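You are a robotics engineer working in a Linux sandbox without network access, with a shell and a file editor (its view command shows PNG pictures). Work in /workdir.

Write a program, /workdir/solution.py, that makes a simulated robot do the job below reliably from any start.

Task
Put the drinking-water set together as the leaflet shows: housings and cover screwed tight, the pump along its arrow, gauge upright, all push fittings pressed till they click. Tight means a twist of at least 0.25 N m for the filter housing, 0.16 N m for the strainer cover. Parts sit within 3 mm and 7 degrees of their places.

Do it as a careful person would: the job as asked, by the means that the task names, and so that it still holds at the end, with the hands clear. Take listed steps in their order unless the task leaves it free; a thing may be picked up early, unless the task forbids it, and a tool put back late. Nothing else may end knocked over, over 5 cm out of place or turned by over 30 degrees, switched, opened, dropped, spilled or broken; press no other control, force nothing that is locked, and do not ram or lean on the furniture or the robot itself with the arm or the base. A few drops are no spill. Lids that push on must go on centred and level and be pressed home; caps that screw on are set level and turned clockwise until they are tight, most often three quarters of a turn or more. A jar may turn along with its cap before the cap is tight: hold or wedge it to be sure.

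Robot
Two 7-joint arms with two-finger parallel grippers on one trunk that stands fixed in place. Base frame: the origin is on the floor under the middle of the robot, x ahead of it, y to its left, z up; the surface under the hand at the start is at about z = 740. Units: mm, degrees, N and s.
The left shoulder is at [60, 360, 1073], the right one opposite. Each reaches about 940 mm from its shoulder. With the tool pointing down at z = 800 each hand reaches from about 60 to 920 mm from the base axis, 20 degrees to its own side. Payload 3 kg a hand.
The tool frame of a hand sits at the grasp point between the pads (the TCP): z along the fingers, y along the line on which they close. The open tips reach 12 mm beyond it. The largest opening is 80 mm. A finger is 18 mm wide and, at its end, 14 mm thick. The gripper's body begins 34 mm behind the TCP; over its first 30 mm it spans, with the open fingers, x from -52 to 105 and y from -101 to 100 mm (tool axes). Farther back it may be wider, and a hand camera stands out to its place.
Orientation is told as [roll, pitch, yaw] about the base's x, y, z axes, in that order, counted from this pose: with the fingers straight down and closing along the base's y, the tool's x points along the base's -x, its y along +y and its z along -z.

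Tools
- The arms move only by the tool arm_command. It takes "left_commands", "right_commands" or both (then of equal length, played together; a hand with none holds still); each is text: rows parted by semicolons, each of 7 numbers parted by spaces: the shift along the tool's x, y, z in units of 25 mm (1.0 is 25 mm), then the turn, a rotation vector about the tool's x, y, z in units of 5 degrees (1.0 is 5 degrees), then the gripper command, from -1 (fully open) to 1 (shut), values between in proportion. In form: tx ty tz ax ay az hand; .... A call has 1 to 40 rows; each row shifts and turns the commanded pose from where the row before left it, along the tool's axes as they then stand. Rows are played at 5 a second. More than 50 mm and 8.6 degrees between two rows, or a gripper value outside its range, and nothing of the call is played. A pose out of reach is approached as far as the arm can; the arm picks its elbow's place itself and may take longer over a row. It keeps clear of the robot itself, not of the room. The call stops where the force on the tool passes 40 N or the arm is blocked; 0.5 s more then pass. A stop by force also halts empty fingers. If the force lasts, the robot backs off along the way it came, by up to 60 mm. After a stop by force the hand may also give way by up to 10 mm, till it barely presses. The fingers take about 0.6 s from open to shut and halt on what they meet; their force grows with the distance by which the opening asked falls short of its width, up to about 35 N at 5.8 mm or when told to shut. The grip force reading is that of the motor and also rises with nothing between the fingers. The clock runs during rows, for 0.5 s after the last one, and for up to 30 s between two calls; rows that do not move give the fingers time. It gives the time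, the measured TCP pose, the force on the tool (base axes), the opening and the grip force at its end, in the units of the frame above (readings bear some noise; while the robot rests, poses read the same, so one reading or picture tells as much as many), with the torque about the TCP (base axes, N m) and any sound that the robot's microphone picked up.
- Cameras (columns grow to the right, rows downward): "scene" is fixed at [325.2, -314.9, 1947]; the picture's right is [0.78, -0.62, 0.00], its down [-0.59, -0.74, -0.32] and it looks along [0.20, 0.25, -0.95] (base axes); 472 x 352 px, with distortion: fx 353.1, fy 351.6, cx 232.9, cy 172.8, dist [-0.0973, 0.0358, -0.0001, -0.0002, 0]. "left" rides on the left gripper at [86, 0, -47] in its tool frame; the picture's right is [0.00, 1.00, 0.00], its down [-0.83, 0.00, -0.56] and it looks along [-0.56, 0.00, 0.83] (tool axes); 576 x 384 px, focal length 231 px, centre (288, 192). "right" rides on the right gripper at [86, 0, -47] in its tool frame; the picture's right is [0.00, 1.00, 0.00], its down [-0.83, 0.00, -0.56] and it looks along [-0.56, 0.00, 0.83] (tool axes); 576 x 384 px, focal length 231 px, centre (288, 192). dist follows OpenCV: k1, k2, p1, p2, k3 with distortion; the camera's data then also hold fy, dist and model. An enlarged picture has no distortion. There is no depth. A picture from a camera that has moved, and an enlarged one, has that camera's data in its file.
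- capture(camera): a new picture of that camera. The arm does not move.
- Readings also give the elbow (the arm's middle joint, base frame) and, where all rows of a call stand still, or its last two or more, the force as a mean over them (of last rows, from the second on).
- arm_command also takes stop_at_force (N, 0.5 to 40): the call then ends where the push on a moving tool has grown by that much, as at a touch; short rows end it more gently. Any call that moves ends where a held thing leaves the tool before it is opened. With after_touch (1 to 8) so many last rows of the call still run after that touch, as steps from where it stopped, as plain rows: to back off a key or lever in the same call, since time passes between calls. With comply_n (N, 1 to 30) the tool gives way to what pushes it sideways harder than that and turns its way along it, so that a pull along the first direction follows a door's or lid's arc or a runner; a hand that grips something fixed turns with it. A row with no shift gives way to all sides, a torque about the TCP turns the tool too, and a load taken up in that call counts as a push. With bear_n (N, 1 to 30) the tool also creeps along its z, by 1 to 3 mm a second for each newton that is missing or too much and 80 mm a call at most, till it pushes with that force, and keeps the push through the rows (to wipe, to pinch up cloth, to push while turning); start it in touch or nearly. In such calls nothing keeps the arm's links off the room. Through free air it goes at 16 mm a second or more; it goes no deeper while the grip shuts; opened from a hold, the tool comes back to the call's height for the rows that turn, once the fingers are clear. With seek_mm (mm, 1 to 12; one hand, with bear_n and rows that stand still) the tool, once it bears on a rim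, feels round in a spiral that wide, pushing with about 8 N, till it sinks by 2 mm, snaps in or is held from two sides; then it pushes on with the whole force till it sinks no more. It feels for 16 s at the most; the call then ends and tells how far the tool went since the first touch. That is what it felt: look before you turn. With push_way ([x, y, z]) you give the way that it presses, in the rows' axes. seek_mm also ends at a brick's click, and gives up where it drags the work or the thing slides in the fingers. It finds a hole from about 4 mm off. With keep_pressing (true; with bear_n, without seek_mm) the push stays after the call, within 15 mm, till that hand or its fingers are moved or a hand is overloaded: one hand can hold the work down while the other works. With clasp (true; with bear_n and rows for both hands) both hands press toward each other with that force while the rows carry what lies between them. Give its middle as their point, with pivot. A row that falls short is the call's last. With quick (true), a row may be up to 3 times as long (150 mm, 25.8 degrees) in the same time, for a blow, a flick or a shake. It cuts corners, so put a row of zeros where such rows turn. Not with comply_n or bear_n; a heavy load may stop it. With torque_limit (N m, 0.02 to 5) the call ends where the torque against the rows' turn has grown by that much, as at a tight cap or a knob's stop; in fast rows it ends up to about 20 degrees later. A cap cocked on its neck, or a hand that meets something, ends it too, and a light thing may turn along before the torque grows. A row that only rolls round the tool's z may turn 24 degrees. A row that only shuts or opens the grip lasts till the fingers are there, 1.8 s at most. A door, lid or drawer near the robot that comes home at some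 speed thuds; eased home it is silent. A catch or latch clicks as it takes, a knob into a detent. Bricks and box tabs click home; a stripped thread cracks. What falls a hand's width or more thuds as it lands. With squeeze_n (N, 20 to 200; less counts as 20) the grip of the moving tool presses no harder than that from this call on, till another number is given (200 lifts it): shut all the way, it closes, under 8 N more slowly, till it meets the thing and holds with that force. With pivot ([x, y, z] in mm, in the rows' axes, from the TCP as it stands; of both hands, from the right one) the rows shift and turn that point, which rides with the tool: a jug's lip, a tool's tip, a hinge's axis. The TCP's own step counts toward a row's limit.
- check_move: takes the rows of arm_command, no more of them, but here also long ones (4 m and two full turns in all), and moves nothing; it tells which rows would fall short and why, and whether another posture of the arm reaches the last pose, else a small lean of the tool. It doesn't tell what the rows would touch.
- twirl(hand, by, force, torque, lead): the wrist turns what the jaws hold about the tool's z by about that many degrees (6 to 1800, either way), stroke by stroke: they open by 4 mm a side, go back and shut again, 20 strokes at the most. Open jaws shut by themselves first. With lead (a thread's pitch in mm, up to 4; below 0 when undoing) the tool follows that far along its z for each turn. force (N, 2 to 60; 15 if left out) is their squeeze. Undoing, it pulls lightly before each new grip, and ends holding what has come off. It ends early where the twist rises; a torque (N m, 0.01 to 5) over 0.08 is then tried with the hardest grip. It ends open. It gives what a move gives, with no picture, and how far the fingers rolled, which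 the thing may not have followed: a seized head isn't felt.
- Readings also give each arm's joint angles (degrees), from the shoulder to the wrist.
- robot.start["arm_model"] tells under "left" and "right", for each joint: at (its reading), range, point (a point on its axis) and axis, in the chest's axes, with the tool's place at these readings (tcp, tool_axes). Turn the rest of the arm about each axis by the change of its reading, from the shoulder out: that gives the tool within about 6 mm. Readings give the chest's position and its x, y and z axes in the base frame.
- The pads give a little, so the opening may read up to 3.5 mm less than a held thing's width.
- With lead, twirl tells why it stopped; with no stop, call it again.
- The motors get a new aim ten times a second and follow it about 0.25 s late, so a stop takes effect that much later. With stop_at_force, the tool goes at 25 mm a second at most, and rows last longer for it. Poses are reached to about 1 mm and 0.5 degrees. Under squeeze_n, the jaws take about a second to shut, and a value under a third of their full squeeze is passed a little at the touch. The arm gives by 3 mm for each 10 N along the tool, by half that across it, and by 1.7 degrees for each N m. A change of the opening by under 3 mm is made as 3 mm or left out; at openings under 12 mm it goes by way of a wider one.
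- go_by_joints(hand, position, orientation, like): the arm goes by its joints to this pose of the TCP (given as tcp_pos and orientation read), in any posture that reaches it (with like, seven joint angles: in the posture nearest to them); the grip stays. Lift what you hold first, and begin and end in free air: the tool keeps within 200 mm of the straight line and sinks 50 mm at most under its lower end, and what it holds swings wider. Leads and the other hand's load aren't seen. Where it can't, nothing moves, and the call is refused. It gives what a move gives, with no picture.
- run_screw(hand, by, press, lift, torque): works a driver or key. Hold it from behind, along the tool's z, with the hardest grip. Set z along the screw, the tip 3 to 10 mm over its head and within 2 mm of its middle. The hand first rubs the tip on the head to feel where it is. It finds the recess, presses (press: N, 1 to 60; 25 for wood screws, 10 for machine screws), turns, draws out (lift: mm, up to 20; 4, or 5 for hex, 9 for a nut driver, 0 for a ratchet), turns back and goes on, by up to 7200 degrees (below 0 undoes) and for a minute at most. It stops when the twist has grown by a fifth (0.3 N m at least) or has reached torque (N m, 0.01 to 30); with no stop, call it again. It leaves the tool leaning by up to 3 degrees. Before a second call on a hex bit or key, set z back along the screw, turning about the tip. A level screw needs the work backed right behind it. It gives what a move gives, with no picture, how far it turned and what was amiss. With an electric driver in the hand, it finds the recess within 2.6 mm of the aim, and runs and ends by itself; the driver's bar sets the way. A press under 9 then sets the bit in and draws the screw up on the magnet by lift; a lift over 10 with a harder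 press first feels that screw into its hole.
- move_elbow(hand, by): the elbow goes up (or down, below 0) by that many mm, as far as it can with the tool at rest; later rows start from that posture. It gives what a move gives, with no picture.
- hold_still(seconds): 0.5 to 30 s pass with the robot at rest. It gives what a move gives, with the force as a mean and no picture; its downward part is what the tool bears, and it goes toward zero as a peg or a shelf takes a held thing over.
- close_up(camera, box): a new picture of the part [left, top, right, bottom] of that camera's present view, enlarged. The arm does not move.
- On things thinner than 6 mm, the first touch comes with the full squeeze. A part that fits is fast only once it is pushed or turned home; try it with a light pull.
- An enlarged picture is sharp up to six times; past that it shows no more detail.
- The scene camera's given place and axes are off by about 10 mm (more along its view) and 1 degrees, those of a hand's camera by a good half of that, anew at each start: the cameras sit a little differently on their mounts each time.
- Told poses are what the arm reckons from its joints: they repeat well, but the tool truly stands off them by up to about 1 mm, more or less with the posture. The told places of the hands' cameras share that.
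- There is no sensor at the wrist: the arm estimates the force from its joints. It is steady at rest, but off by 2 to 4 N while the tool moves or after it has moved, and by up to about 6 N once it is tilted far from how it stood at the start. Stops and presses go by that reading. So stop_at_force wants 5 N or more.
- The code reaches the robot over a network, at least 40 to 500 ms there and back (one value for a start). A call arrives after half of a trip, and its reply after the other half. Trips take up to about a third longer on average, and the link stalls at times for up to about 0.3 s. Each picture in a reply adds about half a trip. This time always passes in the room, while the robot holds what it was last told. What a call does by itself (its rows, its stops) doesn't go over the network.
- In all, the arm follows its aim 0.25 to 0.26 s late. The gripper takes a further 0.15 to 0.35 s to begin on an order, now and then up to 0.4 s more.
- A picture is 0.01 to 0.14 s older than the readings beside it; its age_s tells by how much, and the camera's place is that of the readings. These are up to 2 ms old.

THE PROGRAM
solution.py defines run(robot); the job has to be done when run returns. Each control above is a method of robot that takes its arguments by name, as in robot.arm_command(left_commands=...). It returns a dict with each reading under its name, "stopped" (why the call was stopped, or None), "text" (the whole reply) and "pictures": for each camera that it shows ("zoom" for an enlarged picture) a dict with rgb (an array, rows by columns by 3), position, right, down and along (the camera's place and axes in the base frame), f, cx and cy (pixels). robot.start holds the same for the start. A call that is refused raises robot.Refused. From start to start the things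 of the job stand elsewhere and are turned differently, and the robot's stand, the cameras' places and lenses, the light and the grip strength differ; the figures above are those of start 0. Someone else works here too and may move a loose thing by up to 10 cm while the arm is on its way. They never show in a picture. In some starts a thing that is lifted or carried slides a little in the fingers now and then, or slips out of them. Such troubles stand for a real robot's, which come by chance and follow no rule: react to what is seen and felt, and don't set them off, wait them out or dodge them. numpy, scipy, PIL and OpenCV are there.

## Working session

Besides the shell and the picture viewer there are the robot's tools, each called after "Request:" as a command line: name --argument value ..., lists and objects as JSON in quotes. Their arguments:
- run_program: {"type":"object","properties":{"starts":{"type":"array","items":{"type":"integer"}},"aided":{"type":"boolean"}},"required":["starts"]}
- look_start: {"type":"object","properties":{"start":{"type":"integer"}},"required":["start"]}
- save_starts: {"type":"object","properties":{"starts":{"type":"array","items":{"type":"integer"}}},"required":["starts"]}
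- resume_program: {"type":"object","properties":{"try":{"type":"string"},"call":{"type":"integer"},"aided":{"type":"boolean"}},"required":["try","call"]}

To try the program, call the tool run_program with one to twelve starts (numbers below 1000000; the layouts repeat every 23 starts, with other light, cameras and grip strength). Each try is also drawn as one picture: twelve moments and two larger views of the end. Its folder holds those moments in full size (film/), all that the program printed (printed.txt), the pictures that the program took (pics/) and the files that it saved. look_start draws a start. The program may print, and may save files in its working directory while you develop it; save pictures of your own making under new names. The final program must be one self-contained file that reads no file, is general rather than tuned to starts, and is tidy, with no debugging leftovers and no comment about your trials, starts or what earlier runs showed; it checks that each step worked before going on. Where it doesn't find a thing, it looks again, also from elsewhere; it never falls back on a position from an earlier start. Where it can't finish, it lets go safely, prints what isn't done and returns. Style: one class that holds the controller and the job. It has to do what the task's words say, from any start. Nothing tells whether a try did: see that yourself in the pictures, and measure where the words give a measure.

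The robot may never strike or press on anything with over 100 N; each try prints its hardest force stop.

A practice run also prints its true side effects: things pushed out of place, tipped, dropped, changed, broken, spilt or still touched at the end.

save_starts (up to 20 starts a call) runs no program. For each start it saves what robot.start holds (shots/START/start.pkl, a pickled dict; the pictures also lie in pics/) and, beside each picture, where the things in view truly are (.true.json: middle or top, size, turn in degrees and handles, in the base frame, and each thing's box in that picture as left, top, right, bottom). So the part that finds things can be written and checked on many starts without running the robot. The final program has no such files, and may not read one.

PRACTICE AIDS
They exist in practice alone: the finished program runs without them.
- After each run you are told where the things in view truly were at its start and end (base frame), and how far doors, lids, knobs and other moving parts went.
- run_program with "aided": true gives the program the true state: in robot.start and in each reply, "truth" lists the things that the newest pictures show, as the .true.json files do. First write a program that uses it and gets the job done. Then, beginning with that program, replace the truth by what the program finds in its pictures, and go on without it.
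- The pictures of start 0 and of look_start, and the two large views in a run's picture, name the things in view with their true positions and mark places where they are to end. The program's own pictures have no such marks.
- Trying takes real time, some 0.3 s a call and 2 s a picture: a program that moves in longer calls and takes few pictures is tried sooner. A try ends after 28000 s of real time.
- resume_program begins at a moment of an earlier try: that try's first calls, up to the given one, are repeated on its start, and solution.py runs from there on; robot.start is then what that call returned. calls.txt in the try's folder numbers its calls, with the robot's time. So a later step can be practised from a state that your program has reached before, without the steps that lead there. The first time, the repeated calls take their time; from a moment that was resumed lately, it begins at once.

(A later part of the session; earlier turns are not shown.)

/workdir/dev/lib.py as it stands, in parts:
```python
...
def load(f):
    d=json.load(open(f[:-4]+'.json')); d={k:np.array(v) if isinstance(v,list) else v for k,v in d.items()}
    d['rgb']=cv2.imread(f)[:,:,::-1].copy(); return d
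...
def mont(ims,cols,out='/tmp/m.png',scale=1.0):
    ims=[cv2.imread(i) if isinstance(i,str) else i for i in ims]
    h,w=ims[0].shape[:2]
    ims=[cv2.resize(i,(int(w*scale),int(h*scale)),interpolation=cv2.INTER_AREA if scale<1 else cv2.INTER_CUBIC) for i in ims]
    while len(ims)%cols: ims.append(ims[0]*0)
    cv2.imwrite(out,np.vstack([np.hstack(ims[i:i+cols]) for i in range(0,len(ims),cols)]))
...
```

```bash
cd /workdir && cat solution.py; cat dev/base.py; cat runs/010_start2/data.json | python3 -c "
import json,sys
d=json.load(sys.stdin)
for t in d['things']: print(t)
for l in d['log'][:6]: print(l)
"; cat start0/pics/000_scene.json
```

```text
"""Puts the drinking-water set together as its leaflet shows.

Parts are found and measured by fitting their shapes to the hand cameras' pictures. A small planner
picks grasps, and regrasps on the table, that the arms reach without touching anything else.
Units are mm, degrees and N; poses are 4 x 4 matrices in the base frame.
"""
from types import SimpleNamespace as Record

import cv2
import numpy as np
from scipy.spatial.transform import Rotation

# ---------------------------------------------------------------- poses

X, Y, Z = np.eye(3)
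DOWN = np.diag([-1.0, 1.0, -1.0])


def turn(vector):
    """Rotation matrix (or matrices) of a rotation vector in degrees."""
    return Rotation.from_rotvec(np.radians(vector)).as_matrix()


def turn_of(matrix):
    return np.degrees(Rotation.from_matrix(matrix).as_rotvec())


def pose(place=(0, 0, 0), axes=np.eye(3)):
    place, axes = np.asarray(place, float), np.asarray(axes, float)
    result = np.zeros(np.broadcast_shapes(place.shape[:-1], axes.shape[:-2]) + (4, 4))
    result[..., :3, :3], result[..., :3, 3], result[..., 3, 3] = axes, place, 1
    return result


def inverse(frame):
    axes = np.swapaxes(frame[..., :3, :3], -1, -2)
    return pose(-(axes @ frame[..., :3, 3:])[..., 0], axes)


def carry(frame, points):
    """Points of a frame (or of each of many frames) in the frame's parent."""
    points = np.asarray(points, float)
    place = frame[..., :3, 3] if points.ndim == 1 else frame[..., None, :3, 3]
    return points @ np.swapaxes(frame[..., :3, :3], -1, -2) + place


def shifted(frame, by):
    return pose(frame[..., :3, 3] + by, frame[..., :3, :3])


def nudge(step):
    """The small motion [shift, turn]."""
    return pose(step[:3], turn(step[3:6]))


def norm(vectors):
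    return np.linalg.norm(vectors, axis=-1)


def unit(vectors):
    return vectors / np.maximum(norm(vectors), 1e-9)[..., None]


def angle_between(a, b):
    return np.degrees(np.arccos(np.clip(np.sum(unit(a) * unit(b), -1), -1, 1)))


def heading(vector):
    return np.degrees(np.arctan2(vector[..., 1], vector[..., 0]))


def wrap(angle):
    return (angle + 180) % 360 - 180


# ---------------------------------------------------------------- shapes

def rod(colour, radius, start, end, at=(0, 0), axis=2, taper=None, rims=(0, 1)):
    """A cylinder along a main axis; with taper, the radius at its end, a cone."""
    radii = radius, radius if taper is None else taper
    centre = np.insert(np.array(at, float), axis, (start + end) / 2)
    half = np.insert(np.full(2, float(max(radii))), axis, (end - start) / 2)
    return Record(colour=colour, centre=centre, half=half, axis=axis, radii=radii, rims=rims)


def block(colour, xs, ys, zs):
    low, high = np.array([xs, ys, zs], float).T
    return Record(colour=colour, centre=(low + high) / 2, half=(high - low) / 2, axis=None)


def circle(radius, centre, axis=2, count=24):
    angles = np.linspace(0, 2 * np.pi, count, endpoint=False)
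    return np.insert(radius * np.c_[np.cos(angles), np.sin(angles)], axis, 0, axis=1) + centre


def spot(colour, radius, centre, facing=1):
    """A round mark or hole on a level face."""
    return Record(colour=colour, corners=circle(radius, centre), facing=facing, round=True)


def patch(colour, corners, height):
    """A flat mark on an upper face."""
    corners = np.array([(x, y, height) for x, y in corners], float)
    return Record(colour=colour, corners=corners, facing=1, round=False)


def along_line(a, b, spacing):
    count = max(2, int(round(norm(b - a) / spacing)))
    return a + (np.arange(count)[:, None] + 0.5) / count * (b - a), np.tile(unit(b - a), (count, 1))


def along_circle(corners, spacing):
    centre = corners.mean(0)
    u, v = corners[0] - centre, corners[len(corners) // 4] - centre
    angles = np.linspace(0, 2 * np.pi, max(10, int(round(2 * np.pi * norm(u) / spacing))), endpoint=False)[:, None]
    return centre + np.cos(angles) * u + np.sin(angles) * v, unit(np.cos(angles) * v - np.sin(angles) * u)


def rim(solid, end):
    offset = np.eye(3)[solid.axis] * solid.half * (2 * end - 1)
    return circle(solid.radii[end], solid.centre + offset, solid.axis)


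def corners_of(solid):
    if solid.axis is None:
        return solid.centre + solid.half * (np.indices((2, 2, 2)).reshape(3, -1).T * 2 - 1)
    return np.vstack([rim(solid, 0), rim(solid, 1)])


def shape(solids, marks=(), spacing=2.0, clear=False):
    """A rigid thing of solids and flat marks, with points and tangents along its fixed edges."""
    edges = []
    for solid in solids:
        if solid.axis is None:
            corners = corners_of(solid)
            edges += [along_line(corners[i], corners[i | bit], spacing)
                      for i in range(8) for bit in (1, 2, 4) if not i & bit]
        else:
            edges += [along_circle(rim(solid, end), spacing) for end in solid.rims]
    for mark in marks:
        if mark.round:
            edges.append(along_circle(mark.corners, spacing))
        else:
            edges += [along_line(a, b, spacing) for a, b in zip(mark.corners, np.roll(mark.corners, 1, 0))]
    hull = np.vstack([corners_of(solid) for solid in solids])
    low, high = hull.min(0), hull.max(0)
    return Record(solids=solids, marks=marks, spacing=spacing, clear=clear, hull=hull,
                  middle=(low + high) / 2, reach=norm(hull - (low + high) / 2).max(),
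                  points=np.vstack([e[0] for e in edges]), tangents=np.vstack([e[1] for e in edges]))


def hidden(solids, points, eye, shrink=0.3):
    """Which points have one of the solids between themselves and the eye."""
    result = np.zeros(len(points), bool)
    ray = eye - points + 1e-7
    for solid in solids:
        start, half = points - solid.centre, np.maximum(solid.half - shrink, 0.05)
        a, b = (-half - start) / ray, (half - start) / ray
        enter, leave = np.minimum(a, b).max(1), np.maximum(a, b).min(1)
        if solid.axis is not None:
            across = [i for i in range(3) if i != solid.axis]
            s, d = start[:, across], ray[:, across]
            square = (d * d).sum(1)
            nearest = -(s * d).sum(1) / square
            room = (min(solid.radii) - shrink) ** 2 - ((s + nearest[:, None] * d) ** 2).sum(1)
            span = np.sign(room) * np.sqrt(np.abs(room) / square)
            enter, leave = np.maximum(enter, nearest - span), np.minimum(leave, nearest + span)
        result |= np.maximum(enter, 0) < np.minimum(leave, 1)
    return result


def outline(model, eye):
    """Points and tangents of a shape's edges and of its round solids' flanks as seen from the eye."""
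    points, tangents = [model.points], [model.tangents]
    for solid in model.solids:
        if solid.axis is None or solid.half[solid.axis] < 0.9:
            continue
        axis = np.eye(3)[solid.axis]
        toward = (eye - solid.centre) * (1 - axis)
        cosine = np.mean(solid.radii) / max(norm(toward), 1e-6)
        if cosine < 0.9:
            for side in (-1, 1):
                out = cosine * unit(toward) + side * np.sqrt(1 - cosine ** 2) * np.cross(axis, unit(toward))
                line = along_line(solid.centre - axis * solid.half + solid.radii[0] * out,
                                  solid.centre + axis * solid.half + solid.radii[1] * out, model.spacing)
                points.append(line[0])
                tangents.append(line[1])
    return np.vstack(points), np.vstack(tangents)


def distance_to(solids, points):
    """Signed distance of points from the nearest of the solids."""
    result = np.full(points.shape[:-1], np.inf)
    for solid in solids:
        offset = np.abs(points - solid.centre)
        if solid.axis is None:
            excess = offset - solid.half
        else:
            u, v = (i for i in range(3) if i != solid.axis)
            excess = np.stack([np.hypot(offset[..., u], offset[..., v]) - max(solid.radii),
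                               offset[..., solid.axis] - solid.half[solid.axis]], -1)
        result = np.minimum(result, norm(np.maximum(excess, 0)) + np.minimum(excess.max(-1), 0))
    return result


# ---------------------------------------------------------------- the set

TABLE = 740.0
PLATE_TOP = TABLE + 22
BACK, FRONT = 42.0, -45.0
HEADS = [(BACK, 88.0), (BACK, 0.0), (BACK, -88.0)]
STRAINER, GAUGE_SOCKET, INLET, OUTLET = (FRONT, 137.0), (FRONT, -140.0), (BACK, 152.0), (BACK, -152.0)
RISERS = [(FRONT, 83.0), (FRONT, -83.0)]


def arrow(x, half, neck, barb, shaft, height):
    """A red arrow that points along -y."""
    side = [(x + barb, -neck), (x + shaft, -neck), (x + shaft, half)]
    return patch("red", [(x, -half)] + side + [(2 * x - u, v) for u, v in side[::-1]], height)


def plate_shape():
    """The base plate: origin in the middle of its top, x away from the robot."""
    solids = [block("white", (-84.5, 84.5), (-179.3, 179.3), (-22, 0))]
    marks = []
    for at in HEADS:
        solids += [rod("white", 21, 0, 21, at), rod("white", 5, 21, 36, at, rims=()),
                   rod("white", 5, 36, 39, at, taper=3, rims=(1,))]
    solids += [rod("white", 13.9, 0, 12.6, STRAINER), rod("white", 8, 12.6, 24, STRAINER, rims=()),
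               rod("white", 8, 24, 27, STRAINER, taper=6.2, rims=(1,))]
    for at, height in ((INLET, 20), (OUTLET, 20), (GAUGE_SOCKET, 20), (RISERS[0], 50), (RISERS[1], 50)):
        solids.append(rod("grey", 8.8, 0, height, at))
        marks.append(spot("black", 4.8, (*at, height)))
    for side in (-1, 1):
        solids += [block("grey", sorted((FRONT + side * 23, FRONT + side * 26)), (-47, 47), (0, 8)),
                   block("grey", (FRONT - 23, FRONT + 23), sorted((side * 44, side * 47)), (0, 8))]
    return shape(solids, marks, 3.0)


def tube_shape(colour, radius, bore, height, side=None, hole="black"):
    solids = [rod(side or colour, radius, 0, height)]
    marks = [spot(colour, radius, (0, 0, height)), spot(colour, radius, (0, 0, 0), -1)] if side else []
    return shape(solids, marks + [spot(hole, bore, (0, 0, height)), spot(hole, bore, (0, 0, 0), -1)])


def cup_shape(radius, bore, height):
    return shape([rod("clear", radius, 0, height - 2.3), rod("clear", radius, height - 2.3, height, taper=radius - 3.6, rims=(1,)),
                  rod("clear", bore, 0, height - 4.9)], clear=True)


def stem(at=(0, 0)):
    return [rod("white", 3.3, 0, 2.2, at, taper=4.6), rod("white", 4.6, 2.2, 14, at, rims=(1,))]


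def pump_shape():
    solids = [block("black", (-22, 22), (-43, 43), (0, 4)), block("black", (-17.5, 17.5), (10, 42), (4, 30)),
              rod("grey", 13, -40, 10, (0, 19.5), axis=1), block("black", (-11, 11), (-40, 40), (29, 36))]
    solids += [rod("grey", 9, 36, 50, (0, y)) for y in (-28, 28)]
    marks = [spot("black", 4.9, (0, y, 50)) for y in (-28, 28)]
    marks += [patch("white", [(-9.3, -17.3), (9.3, -17.3), (9.3, 17.3), (-9.3, 17.3)], 36), arrow(0, 15.4, 1.8, 8.1, 2.5, 36)]
    return shape(solids, marks)


def link_shape():
    solids = [rod("blue", 5, -13.4, 13.4, (0, 30), axis=1, rims=())]
    for side in (-1, 1):
        at = (0, side * 27.5)
        solids += stem(at) + [rod("white", 8, 14, 36.7, at), rod("white", 8, 36.7, 39, at, taper=5.5, rims=(1,)),
                              rod("white", 7.5, *sorted((side * 13.4, side * 27.5)), (0, 30), axis=1, rims=(int(side < 0),))]
    return shape(solids, spacing=1.5)


def tail_shape(colour):
    barbs = [rod(colour, 5.5, z, z + 5, taper=4.4) for z in (32, 37, 42)]
    return shape(stem() + [rod(colour, 9, 14, 28), rod(colour, 4.4, 28, 32, rims=(0,))] + barbs, spacing=1.0)


def gauge_shape():
    solids = stem() + [rod("grey", 7, 14, 22.5), rod("black", 19, 22.5, 37.5), rod("black", 19, 37.5, 39, taper=17.1, rims=())]
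    label = patch("blue", [(-15.2, -4.8), (-10.2, -4.8), (-10.2, 4.8), (-15.2, 4.8)], 39)
    needle = patch("black", [(0.4, 0.4), (-0.4, -0.4), (-11.2, 10.6), (-10.6, 11.2)], 39)
    return shape(solids, [spot("white", 17.1, (0, 0, 39)), spot("black", 2, (0, 0, 39)), label, needle], 1.2)


PLATE = plate_shape()


# ---------------------------------------------------------------- fitting shapes to edges

TONES = np.array([[0.30, 0.59, 0.11], [0.9, -0.75, -0.15], [-0.3, -0.6, 0.9]], np.float32)


def make_view(picture, mount):
    """A picture with its camera's pose, corrected by the mount's error."""
    axes = np.array([picture["right"], picture["down"], picture["along"]]).T
    told = pose(picture["position"], Rotation.from_matrix(axes).as_matrix())
    rgb = np.asarray(picture["rgb"], np.float32)
    return Record(told=told, camera=told @ mount, f=picture["f"], centre=np.array([picture["cx"], picture["cy"]]) - 0.5,
                  rgb=rgb, tones=cv2.GaussianBlur(rgb @ TONES.T, (0, 0), 0.7), blockers=[])


def pixels(view, points, camera=None):
    camera = view.camera if camera is None else camera
    local = (points - camera[:3, 3]) @ camera[:3, :3]
    return view.centre + view.f * local[..., :2] / np.maximum(local[..., 2:], 1)


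def on_level(view, spots, height):
    """Where the rays through pixels meet a level."""
    spots = (np.asarray(spots, float) - view.centre) / view.f
    rays = np.concatenate([spots, np.ones_like(spots[..., :1])], -1) @ view.camera[:3, :3].T
    eye = view.camera[:3, 3]
    return eye + rays * (height - eye[2]) / np.minimum(rays[..., 2:], -1e-3)


def in_picture(view, spots, border=3):
    return np.all((spots > border) & (spots < np.array(view.rgb.shape[1::-1]) - 1 - border), -1)


def blocked(view, points):
    """Which points lie behind one of the view's blockers (solids and their pose)."""
    result = np.zeros(len(points), bool)
    for solids, frame in view.blockers:
        back = inverse(frame)
        result |= hidden(solids, carry(back, points), carry(back, view.camera[:3, 3]))
    return result


def seen_edges(view, model, frame):
    """The visible edge points of a shape at a pose, with their pixels and normals in the picture."""
    eye = carry(inverse(frame), view.camera[:3, 3])
    points, tangents = outline(model, eye)
    spots = pixels(view, carry(frame, points))
    along = pixels(view, carry(frame, points + 0.1 * tangents)) - spots
    scale = view.f / norm(points - eye)
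    keep = in_picture(view, spots) & (norm(along) > 0.03 * scale)
    if not model.clear:
        keep[keep] = ~hidden(model.solids, points[keep], eye)
    keep[keep] = ~blocked(view, carry(frame, points[keep]))
    return Record(points=points[keep], spots=spots[keep], normals=unit(along[keep])[:, ::-1] * (1, -1),
                  scale=view.f / norm(model.middle - eye), keep=keep)


def find_steps(view, edges, span, contrast):
    """For each edge point the offsets (mm) and weights of the clearest colour steps along its normal."""
    stride = max(0.5, span * edges.scale / 40)
    offsets = np.arange(-span * edges.scale - 3 * stride - 2, span * edges.scale + 3 * stride + 2, stride)
    line = edges.spots[:, None] + offsets[:, None] * edges.normals[:, None]
    profile = 0
    for side in (-2, -1, 0, 1, 2):
        grid = (line + side * max(0.7, stride) * edges.normals[:, None, ::-1] * (1, -1)).astype(np.float32)
< truncated lines 352-412 >
...lg.inv(matrix) * np.outer(spread, spread), score=score, count=len(rates))
    return result


def fit_pose(views, model, frame, spread, axes=None, pivot=None, **options):
    """Fits a shape's pose near a guess; spread is for shifts and turns along the axes, about the pivot."""
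    spread = np.maximum(np.asarray(spread, float), 1e-3)
    about = pose(carry(frame, model.middle) if pivot is None else pivot, np.eye(3) if axes is None else axes)
    local = inverse(about) @ frame
    result = fit_edges(views, model, lambda values, view: (about @ nudge(values) @ local, view.camera), spread, **options)
    result.frame = about @ nudge(result.values) @ local
    return result


# ---------------------------------------------------------------- the arms

SIDES = {"left": -1, "right": 1}
SHOULDERS = {"left": np.array([60.0, 360.0, 1073.0]), "right": np.array([60.0, -360.0, 1073.0])}
UPPER_ARM, FOREARM, CRANK, WRIST_OFFSET, WRIST_BACK = 316.0, 384.0, 82.5, 88.0, 207.0
LAST_JOINT = np.arange(-200.0, 111.0, 6.0)


def posture(hand, tools):
    """The easiest posture for each tool pose: its strain (inf if out of reach), last joint, wrist and elbow."""
    tools = np.reshape(tools, (-1, 4, 4))
    x, y, z, place = (tools[:, None, :3, i] for i in range(4))
    last = np.radians(SIDES[hand] * LAST_JOINT)[:, None]
    out = np.sin(last) * y - np.cos(last) * x
    wrist = place - WRIST_BACK * z - WRIST_OFFSET * out
    span = norm(wrist - SHOULDERS[hand])
    line = (wrist - SHOULDERS[hand]) / span[..., None]
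    upper, lower = np.hypot(UPPER_ARM, CRANK), np.hypot(FOREARM, CRANK)
    at_wrist = np.arccos(np.clip((lower ** 2 + span ** 2 - upper ** 2) / (2 * lower * span), -1, 1))
    lean = at_wrist + np.arctan2(CRANK, FOREARM)
    a, b = (out * line).sum(-1), (z * line).sum(-1)
    ratio = np.cos(lean) / np.hypot(a, b)
    up = unit(Z - line[..., 2:] * line)
    strains, elbows = [], []
    for branch in (-1, 1):
        sixth = np.arctan2(a, b) + branch * np.arccos(np.clip(ratio, -1, 1))
        forearm = np.sin(sixth)[..., None] * out + np.cos(sixth)[..., None] * z
        bulge = unit(np.cos(lean)[..., None] * line - forearm)
        swivel, fifth = angle_between(bulge, up), angle_between(np.cross(bulge, line), np.cross(out, z))
        sixth = wrap(np.degrees(sixth) - 70) + 70
        margins = ((sixth + 29) / 20, (172 - sixth) / 20, (158 - fifth) / 25, (713 - span) / 35, (span - 260) / 60,
                   (LAST_JOINT + 203) / 25 + 0 * span, (114 - LAST_JOINT) / 25 + 0 * span, (65 - swivel) / 15)
        strain = (swivel / 35) ** 2 + sum(3 * np.maximum(0, 1 - margin) ** 2 for margin in margins)
        strains.append(np.where((np.abs(ratio) <= 1) & (np.min(margins, 0) > 0), strain, np.inf))
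        elbows.append(wrist - lower * (np.cos(at_wrist)[..., None] * line - np.sin(at_wrist)[..., None] * bulge))
    strains, elbows = np.concatenate(strains, 1), np.concatenate(elbows, 1)
    rows, best = np.arange(len(tools)), strains.argmin(1)
    column = best % len(LAST_JOINT)
    return Record(strain=strains[rows, best], last=LAST_JOINT[column], wrist=wrist[rows, column], elbow=elbows[rows, best])


def blend(hand, start, end, lasts, shares):
    """Tool poses between two, turning so that the last joint goes from one of its readings to the other."""
    first, second = SIDES[hand] * np.asarray(lasts, float)
    a, b = start[:3, :3] @ turn(-first * Z), end[:3, :3] @ turn(-second * Z)
    shares = np.asarray(shares, float)[:, None]
    axes = a @ turn(shares * turn_of(a.T @ b)) @ turn((first + shares * (second - first)) * Z)
    return pose(start[:3, 3] + shares * (end[:3, 3] - start[:3, 3]), axes)


def rows_through(poses, grip, stride=45.0, swing=8.0):
    """Command rows that lead straight from each pose to the next."""
    rows = []
    for start, end in zip(poses, poses[1:]):
        shift, twist = end[:3, 3] - start[:3, 3], turn_of(start[:3, :3].T @ end[:3, :3])
        count = int(max(1, np.ceil(norm(shift) / stride), np.ceil(norm(twist) / swing)))
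        for i in range(count):
            axes = start[:3, :3] @ turn(twist * i / count)
            rows.append([*(axes.T @ shift / count / 25), *(twist / count / 5), grip])
    return rows


def rows_text(rows):
    return "; ".join(" ".join(f"{value:.4f}" for value in row) for row in rows)


CAMERA_AT, CAMERA_TILT = np.array([86.0, 0.0, -47.0]), 34.2


def looking(point, bearing, slant, distance, above=10.0):
    """The tool pose whose camera sees a point from a bearing and a slant, so many degrees above its middle."""
    axes = turn(bearing * Z) @ turn((CAMERA_TILT - above - slant) * Y) @ DOWN
    eye = np.asarray(point, float) + turn(bearing * Z) @ turn(-slant * Y) @ (distance * Z)
    return pose(eye - axes @ CAMERA_AT, axes)


import json
C=np.array([670,-60,762])
POSES=dict(right=[((540,-430,740),0,5,410),((800,-430,740),0,32,470),((800,-100,740),10,32,440),((520,-60,740),10,8,390),(C,-30,50,320),(C,75,42,340),(C,135,25,340)],
 left=[((540,300,740),0,5,410),((800,300,740),0,32,470),((800,120,740),-15,32,440),(C,10,50,330),(C,-75,42,360),(C,-115,35,360)])
PARK=dict(right=pose((380,-520,1080),DOWN),left=pose((380,520,1080),DOWN))
def run(robot):
    S=Record(last=robot.start); things={}
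    def note(r):
        for t in r.get('truth',{}).get('things',[]) if isinstance(r.get('truth'),dict) else r.get('truth',[]):
            things[(t['name'],tuple(t['centre']))]=t
    def tool(h): return pose(S.last[h+'_tcp_pos'],Rotation.from_euler('xyz',S.last[h+'_orientation'],degrees=True).as_matrix()@DOWN)
    def go(h,t):
        P=blend(h,tool(h),t,(S.last[h+'_joint angles'][6],posture(h,t).last[0]),np.linspace(0,1,9))
        rows=rows_through(P,-1)
        S.last=robot.arm_command(**{h+'_commands':rows_text(rows)})
        if S.last['stopped'] or norm(tool(h)[:3,3]-t[:3,3])>5: print('short',h,t[:3,3],S.last['text'])
    note(robot.start); log=[]
    def keep(p,kind,h,i,name=None):
        n='d%03d'%len(log); cv2.imwrite(n+'.png',p['rgb'][:,:,::-1])
        json.dump({k:(v.tolist() if isinstance(v,np.ndarray) else v) for k,v in p.items() if k!='rgb'},open(n+'.json','w'))
        log.append(dict(file=n,kind=kind,hand=h,pose=i,name=name,tool=tool(h).tolist(),joints=S.last[h+'_joint angles']))
    done=set()
    for h in ('right','left'):
        o='left' if h=='right' else 'right'
        go(o,PARK[o])
        for i,a in enumerate(POSES[h]):
            go(h,looking(*a)); r=robot.capture(camera=h); note(r); p=r['pictures'][h]; keep(p,'full',h,i)
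            v=make_view(p,np.eye(4))
            if a[0] is C: continue
            for k,t in list(things.items()):
                u=pixels(v,np.array(t['centre']))
                if k in done or not(60<u[0]<516 and 35<u[1]<235): continue
                done.add(k); w=(max(t['size'])*.55+25)*v.f/((np.array(t['centre'])-v.camera[:3,3])@v.camera[:3,2])
                box=np.clip([u[0]-1.5*w,u[1]-w,u[0]+1.5*w,u[1]+w],0,[576,384,576,384]).round().astype(int).tolist()
                r=robot.close_up(camera=h,box=box); note(r); keep(r['pictures']['zoom'],'zoom',h,i,[k[0],k[1]])
    json.dump(dict(log=log,things=list(things.values())),open('data.json','w'))
    print(len(things),len(done))
import numpy as np, cv2
from scipy.spatial.transform import Rotation as Rot
R0=np.diag([-1.,1,-1])
def rpy(r,p,y): return Rot.from_euler('xyz',[r,p,y],degrees=True).as_matrix()@R0
class B:
    def __init__(s,robot):
        s.r=robot; s.last=robot.start; s.g={'left':-1.,'right':-1.}
    def pose(s,h):
        return np.array(s.last[h+'_tcp_pos'],float), rpy(*s.last[h+'_orientation'])
    def rows(s,h,p,R,step=45,ang=8,g=None):
        p0,Ra=s.pose(h); p=np.array(p,float)
        rv=Rot.from_matrix(Ra.T@R).as_rotvec()
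        n=int(max(1,np.ceil(np.linalg.norm(p-p0)/step),np.ceil(np.degrees(np.linalg.norm(rv))/ang)))
        out=[]
        for i in range(n):
            Ri=Ra@Rot.from_rotvec(rv*i/n).as_matrix()
            out.append(list(Ri.T@(p-p0)/n/25)+list(np.degrees(rv)/n/5)+[s.g[h] if g is None else g])
        return out
    def play(s,h,rows,**k):
        for i in range(0,len(rows),40):
            t=';'.join(' '.join('%.4f'%v for v in r) for r in rows[i:i+40])
            s.last=s.r.arm_command(**{h+'_commands':t},**k)
            if s.last['stopped']: print('STOP',s.last['stopped']); break
        return s.last
    def move(s,h,p,R,step=45,**k):
        return s.play(h,s.rows(h,p,R,step),**k)
    def save(s,name,pic):
        cv2.imwrite(name+'.png',pic['rgb'][:,:,::-1])
def proj(pic,P):
    d=np.array(P,float)-pic['position']
    z=d@pic['along']
    return np.array([pic['cx']+pic['f']*(d@pic['right'])/z, pic['cy']+pic['f']*(d@pic['down'])/z])
def look_pose(P,yaw,tilt,dist,off=12):
    """tool pose whose camera sees P from dist, tilt deg off the vertical, P off deg above the picture's centre"""
    pitch=34.2-off-tilt
    R=Rot.from_euler('z',yaw,degrees=True).as_matrix()@rpy(0,pitch,0)
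    d=Rot.from_euler('z',yaw,degrees=True).apply([np.sin(np.radians(tilt)),0,-np.cos(np.radians(tilt))])
    c=np.array(P,float)-dist*d
    return c-R@np.array([86,0,-47.]),R
def zoom(b,h,P,size):
    p,R=b.pose(h); 
    pic=b.pic
    u=proj(pic,P); z=(np.array(P)-pic['position'])@pic['along']; w=size*pic['f']/z/2
    box=[u[0]-w*1.5,u[1]-w,u[0]+w*1.5,u[1]+w]
    box=[int(max(0,box[0])),int(max(0,box[1])),int(min(576,box[2])),int(min(384,box[3]))]
    return b.r.close_up(camera=h,box=box)['pictures']['zoom']
def view(b,h,P,yaw,tilt,dist,size=None,off=12):
    p,R=look_pose(P,yaw,tilt,dist,off)
    p0,R0_=b.pose(h)
    if np.linalg.norm(p0[:2]-p[:2])>60: 
        b.move(h,[p0[0],p0[1],max(p0[2],950)],R0_); b.move(h,[p[0],p[1],max(p[2],950)],R)
    b.move(h,p,R)
    b.pic=b.r.capture(camera=h)['pictures'][h]
    print('view',P,yaw,tilt,dist,b.last[h+'_tcp_pos'],b.last[h+'_orientation'])
    if size: return zoom(b,h,P,size)
    return b.pic
{'name': 'seal ring', 'centre': [632.0, 368.0, 750.0], 'size': [58.0, 57.0, 5.0], 'yaw': -84.0, 'tilt': 0, 'foot_top_z': [748.0, 753.0]}
{'name': 'white cartridge', 'centre': [418.0, 268.0, 775.0], 'size': [34.0, 34.0, 70.0], 'yaw': -25.0, 'tilt': 0, 'foot_top_z': [740.0, 810.0]}
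{'name': 'seal ring', 'centre': [721.0, 377.0, 750.0], 'size': [58.0, 57.0, 5.0], 'yaw': -84.0, 'tilt': 0, 'foot_top_z': [748.0, 753.0]}
{'name': 'black cartridge', 'centre': [513.0, 27.0, 775.0], 'size': [34.0, 34.0, 70.0], 'yaw': -31.0, 'tilt': 0, 'foot_top_z': [740.0, 810.0]}
{'name': 'seal ring', 'centre': [811.0, 386.0, 750.0], 'size': [58.0, 57.0, 5.0], 'yaw': -84.0, 'tilt': 0, 'foot_top_z': [748.0, 753.0]}
{'name': 'orange cartridge', 'centre': [547.0, 213.0, 775.0], 'size': [34.0, 34.0, 70.0], 'yaw': 63.0, 'tilt': 0, 'foot_top_z': [740.0, 810.0]}
{'name': 'strainer mesh', 'centre': [542.0, 97.0, 757.0], 'size': [23.0, 22.0, 34.0], 'yaw': -147.0, 'tilt': 0, 'foot_top_z': [740.0, 774.0]}
{'name': 'filter housing', 'centre': [819.0, -36.0, 768.0], 'size': [56.0, 56.0, 105.0], 'yaw': -147.0, 'tilt': 90, 'foot_top_z': [740.0, 796.0]}
{'name': 'filter housing', 'centre': [829.0, -244.0, 768.0], 'size': [56.0, 56.0, 105.0], 'yaw': 55.0, 'tilt': 90, 'foot_top_z': [740.0, 796.0]}
{'name': 'filter housing', 'centre': [788.0, 212.0, 768.0], 'size': [56.0, 56.0, 105.0], 'yaw': 46.0, 'tilt': 90, 'foot_top_z': [740.0, 796.0]}
{'name': 'strainer cover', 'centre': [785.0, 67.0, 760.0], 'size': [40.0, 40.0, 56.0], 'yaw': -3.0, 'tilt': 90, 'foot_top_z': [734.0, 786.0]}
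{'name': 'water pump', 'centre': [453.0, -173.0, 765.0], 'size': [86.0, 44.0, 50.0], 'yaw': -152.0, 'tilt': 0, 'foot_top_z': [740.0, 790.0]}
{'name': 'link pipe', 'centre': [852.0, -377.0, 748.0], 'size': [71.0, 16.0, 39.0], 'yaw': -113.0, 'tilt': 90, 'foot_top_z': [740.0, 756.0]}
{'name': 'blue hose tail', 'centre': [544.0, -225.0, 749.0], 'size': [18.0, 18.0, 47.0], 'yaw': -48.0, 'tilt': 90, 'foot_top_z': [740.0, 758.0]}
{'name': 'link pipe', 'centre': [741.0, -389.0, 748.0], 'size': [71.0, 16.0, 39.0], 'yaw': 137.0, 'tilt': 90, 'foot_top_z': [740.0, 756.0]}
{'name': 'green hose tail', 'centre': [426.0, -305.0, 749.0], 'size': [18.0, 18.0, 47.0], 'yaw': 40.0, 'tilt': 90, 'foot_top_z': [740.0, 758.0]}
{'file': 'd000', 'kind': 'full', 'hand': 'right', 'pose': 0, 'name': None, 'tool': [[-0.9443706167734589, -0.0029166693083925678, -0.32887023461399223, 569.8], [-0.0032964887132733147, 0.9999943881454588, 0.0005973606553435511, -430.4], [0.32886664673858323, 0.0016482468670595595, -0.9443749318703801, 1076.3], [0.0, 0.0, 0.0, 1.0]], 'joints': [-2.4, 5.8, -4.8, 107.9, -1.8, 85.4, -6.9]}
{'file': 'd001', 'kind': 'zoom', 'hand': 'right', 'pose': 0, 'name': ['water pump', [453.0, -173.0, 765.0]], 'tool': [[-0.9443706167734589, -0.0029166693083925678, -0.32887023461399223, 569.8], [-0.0032964887132733147, 0.9999943881454588, 0.0005973606553435511, -430.4], [0.32886664673858323, 0.0016482468670595595, -0.9443749318703801, 1076.3], [0.0, 0.0, 0.0, 1.0]], 'joints': [-2.4, 5.8, -4.8, 107.9, -1.8, 85.4, -6.9]}
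{'file': 'd002', 'kind': 'zoom', 'hand': 'right', 'pose': 0, 'name': ['blue hose tail', [544.0, -225.0, 749.0]], 'tool': [[-0.9443706167734589, -0.0029166693083925678, -0.32887023461399223, 569.8], [-0.0032964887132733147, 0.9999943881454588, 0.0005973606553435511, -430.4], [0.32886664673858323, 0.0016482468670595595, -0.9443749318703801, 1076.3], [0.0, 0.0, 0.0, 1.0]], 'joints': [-2.4, 5.8, -4.8, 107.9, -1.8, 85.4, -6.9]}
{'file': 'd003', 'kind': 'zoom', 'hand': 'right', 'pose': 0, 'name': ['green hose tail', [426.0, -305.0, 749.0]], 'tool': [[-0.9443706167734589, -0.0029166693083925678, -0.32887023461399223, 569.8], [-0.0032964887132733147, 0.9999943881454588, 0.0005973606553435511, -430.4], [0.32886664673858323, 0.0016482468670595595, -0.9443749318703801, 1076.3], [0.0, 0.0, 0.0, 1.0]], 'joints': [-2.4, 5.8, -4.8, 107.9, -1.8, 85.4, -6.9]}
{'file': 'd004', 'kind': 'full', 'hand': 'right', 'pose': 1, 'name': None, 'tool': [[-0.9907236966454396, 0.007218112130848594, 0.13569987384836174, 642.4], [0.006916668563974435, 0.9999724540169713, -0.0026927501280554363, -429.5], [-0.13571557243430438, -0.001729180309427303, -0.9907463314765724, 1103.3], [0.0, 0.0, 0.0, 1.0]], 'joints': [-2.4, 1.2, -4.6, 114.3, 1.0, 56.8, -7.1]}
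{'file': 'd005', 'kind': 'zoom', 'hand': 'right', 'pose': 1, 'name': ['filter housing', [819.0, -36.0, 768.0]], 'tool': [[-0.9907236966454396, 0.007218112130848594, 0.13569987384836174, 642.4], [0.006916668563974435, 0.9999724540169713, -0.0026927501280554363, -429.5], [-0.13571557243430438, -0.001729180309427303, -0.9907463314765724, 1103.3], [0.0, 0.0, 0.0, 1.0]], 'joints': [-2.4, 1.2, -4.6, 114.3, 1.0, 56.8, -7.1]}
{"position": [325.2, -314.9, 1947.0], "right": [0.784, -0.6208, 0.0], "down": [-0.5883, -0.7429, -0.3193], "along": [0.1982, 0.2503, -0.9477], "f": 353.1, "cx": 232.9, "cy": 172.8, "fy": 351.6, "dist": [-0.0973, 0.0358, -0.0001, -0.0002, 0], "model": "radial", "age_s": 0.115}
```

View /workdir/start0/pics/000_scene.png

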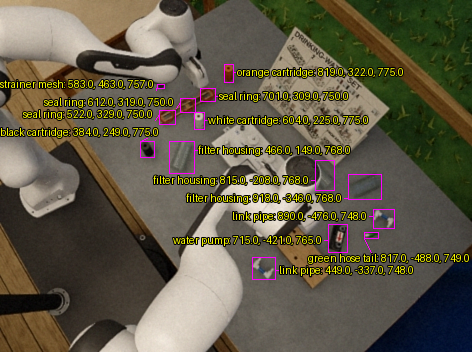

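```bash
cd /workdir && python3 - <<'E'
import json,sys
sys.path.insert(0,'dev')
from lib import *
d=json.load(open('runs/010_start2/data.json'))
f=[ 'runs/010_start2/'+l['file']+'.png' for l in d['log'] if l['kind']=='full']
mont(f[:12],3,'/tmp/m.png',1.0)
z=[ 'runs/010_start2/'+l['file']+'.png' for l in d['log'] if l['kind']=='zoom']
mont(z,4,'/tmp/m2.png',0.6)
E
```

```text
(no output)
```

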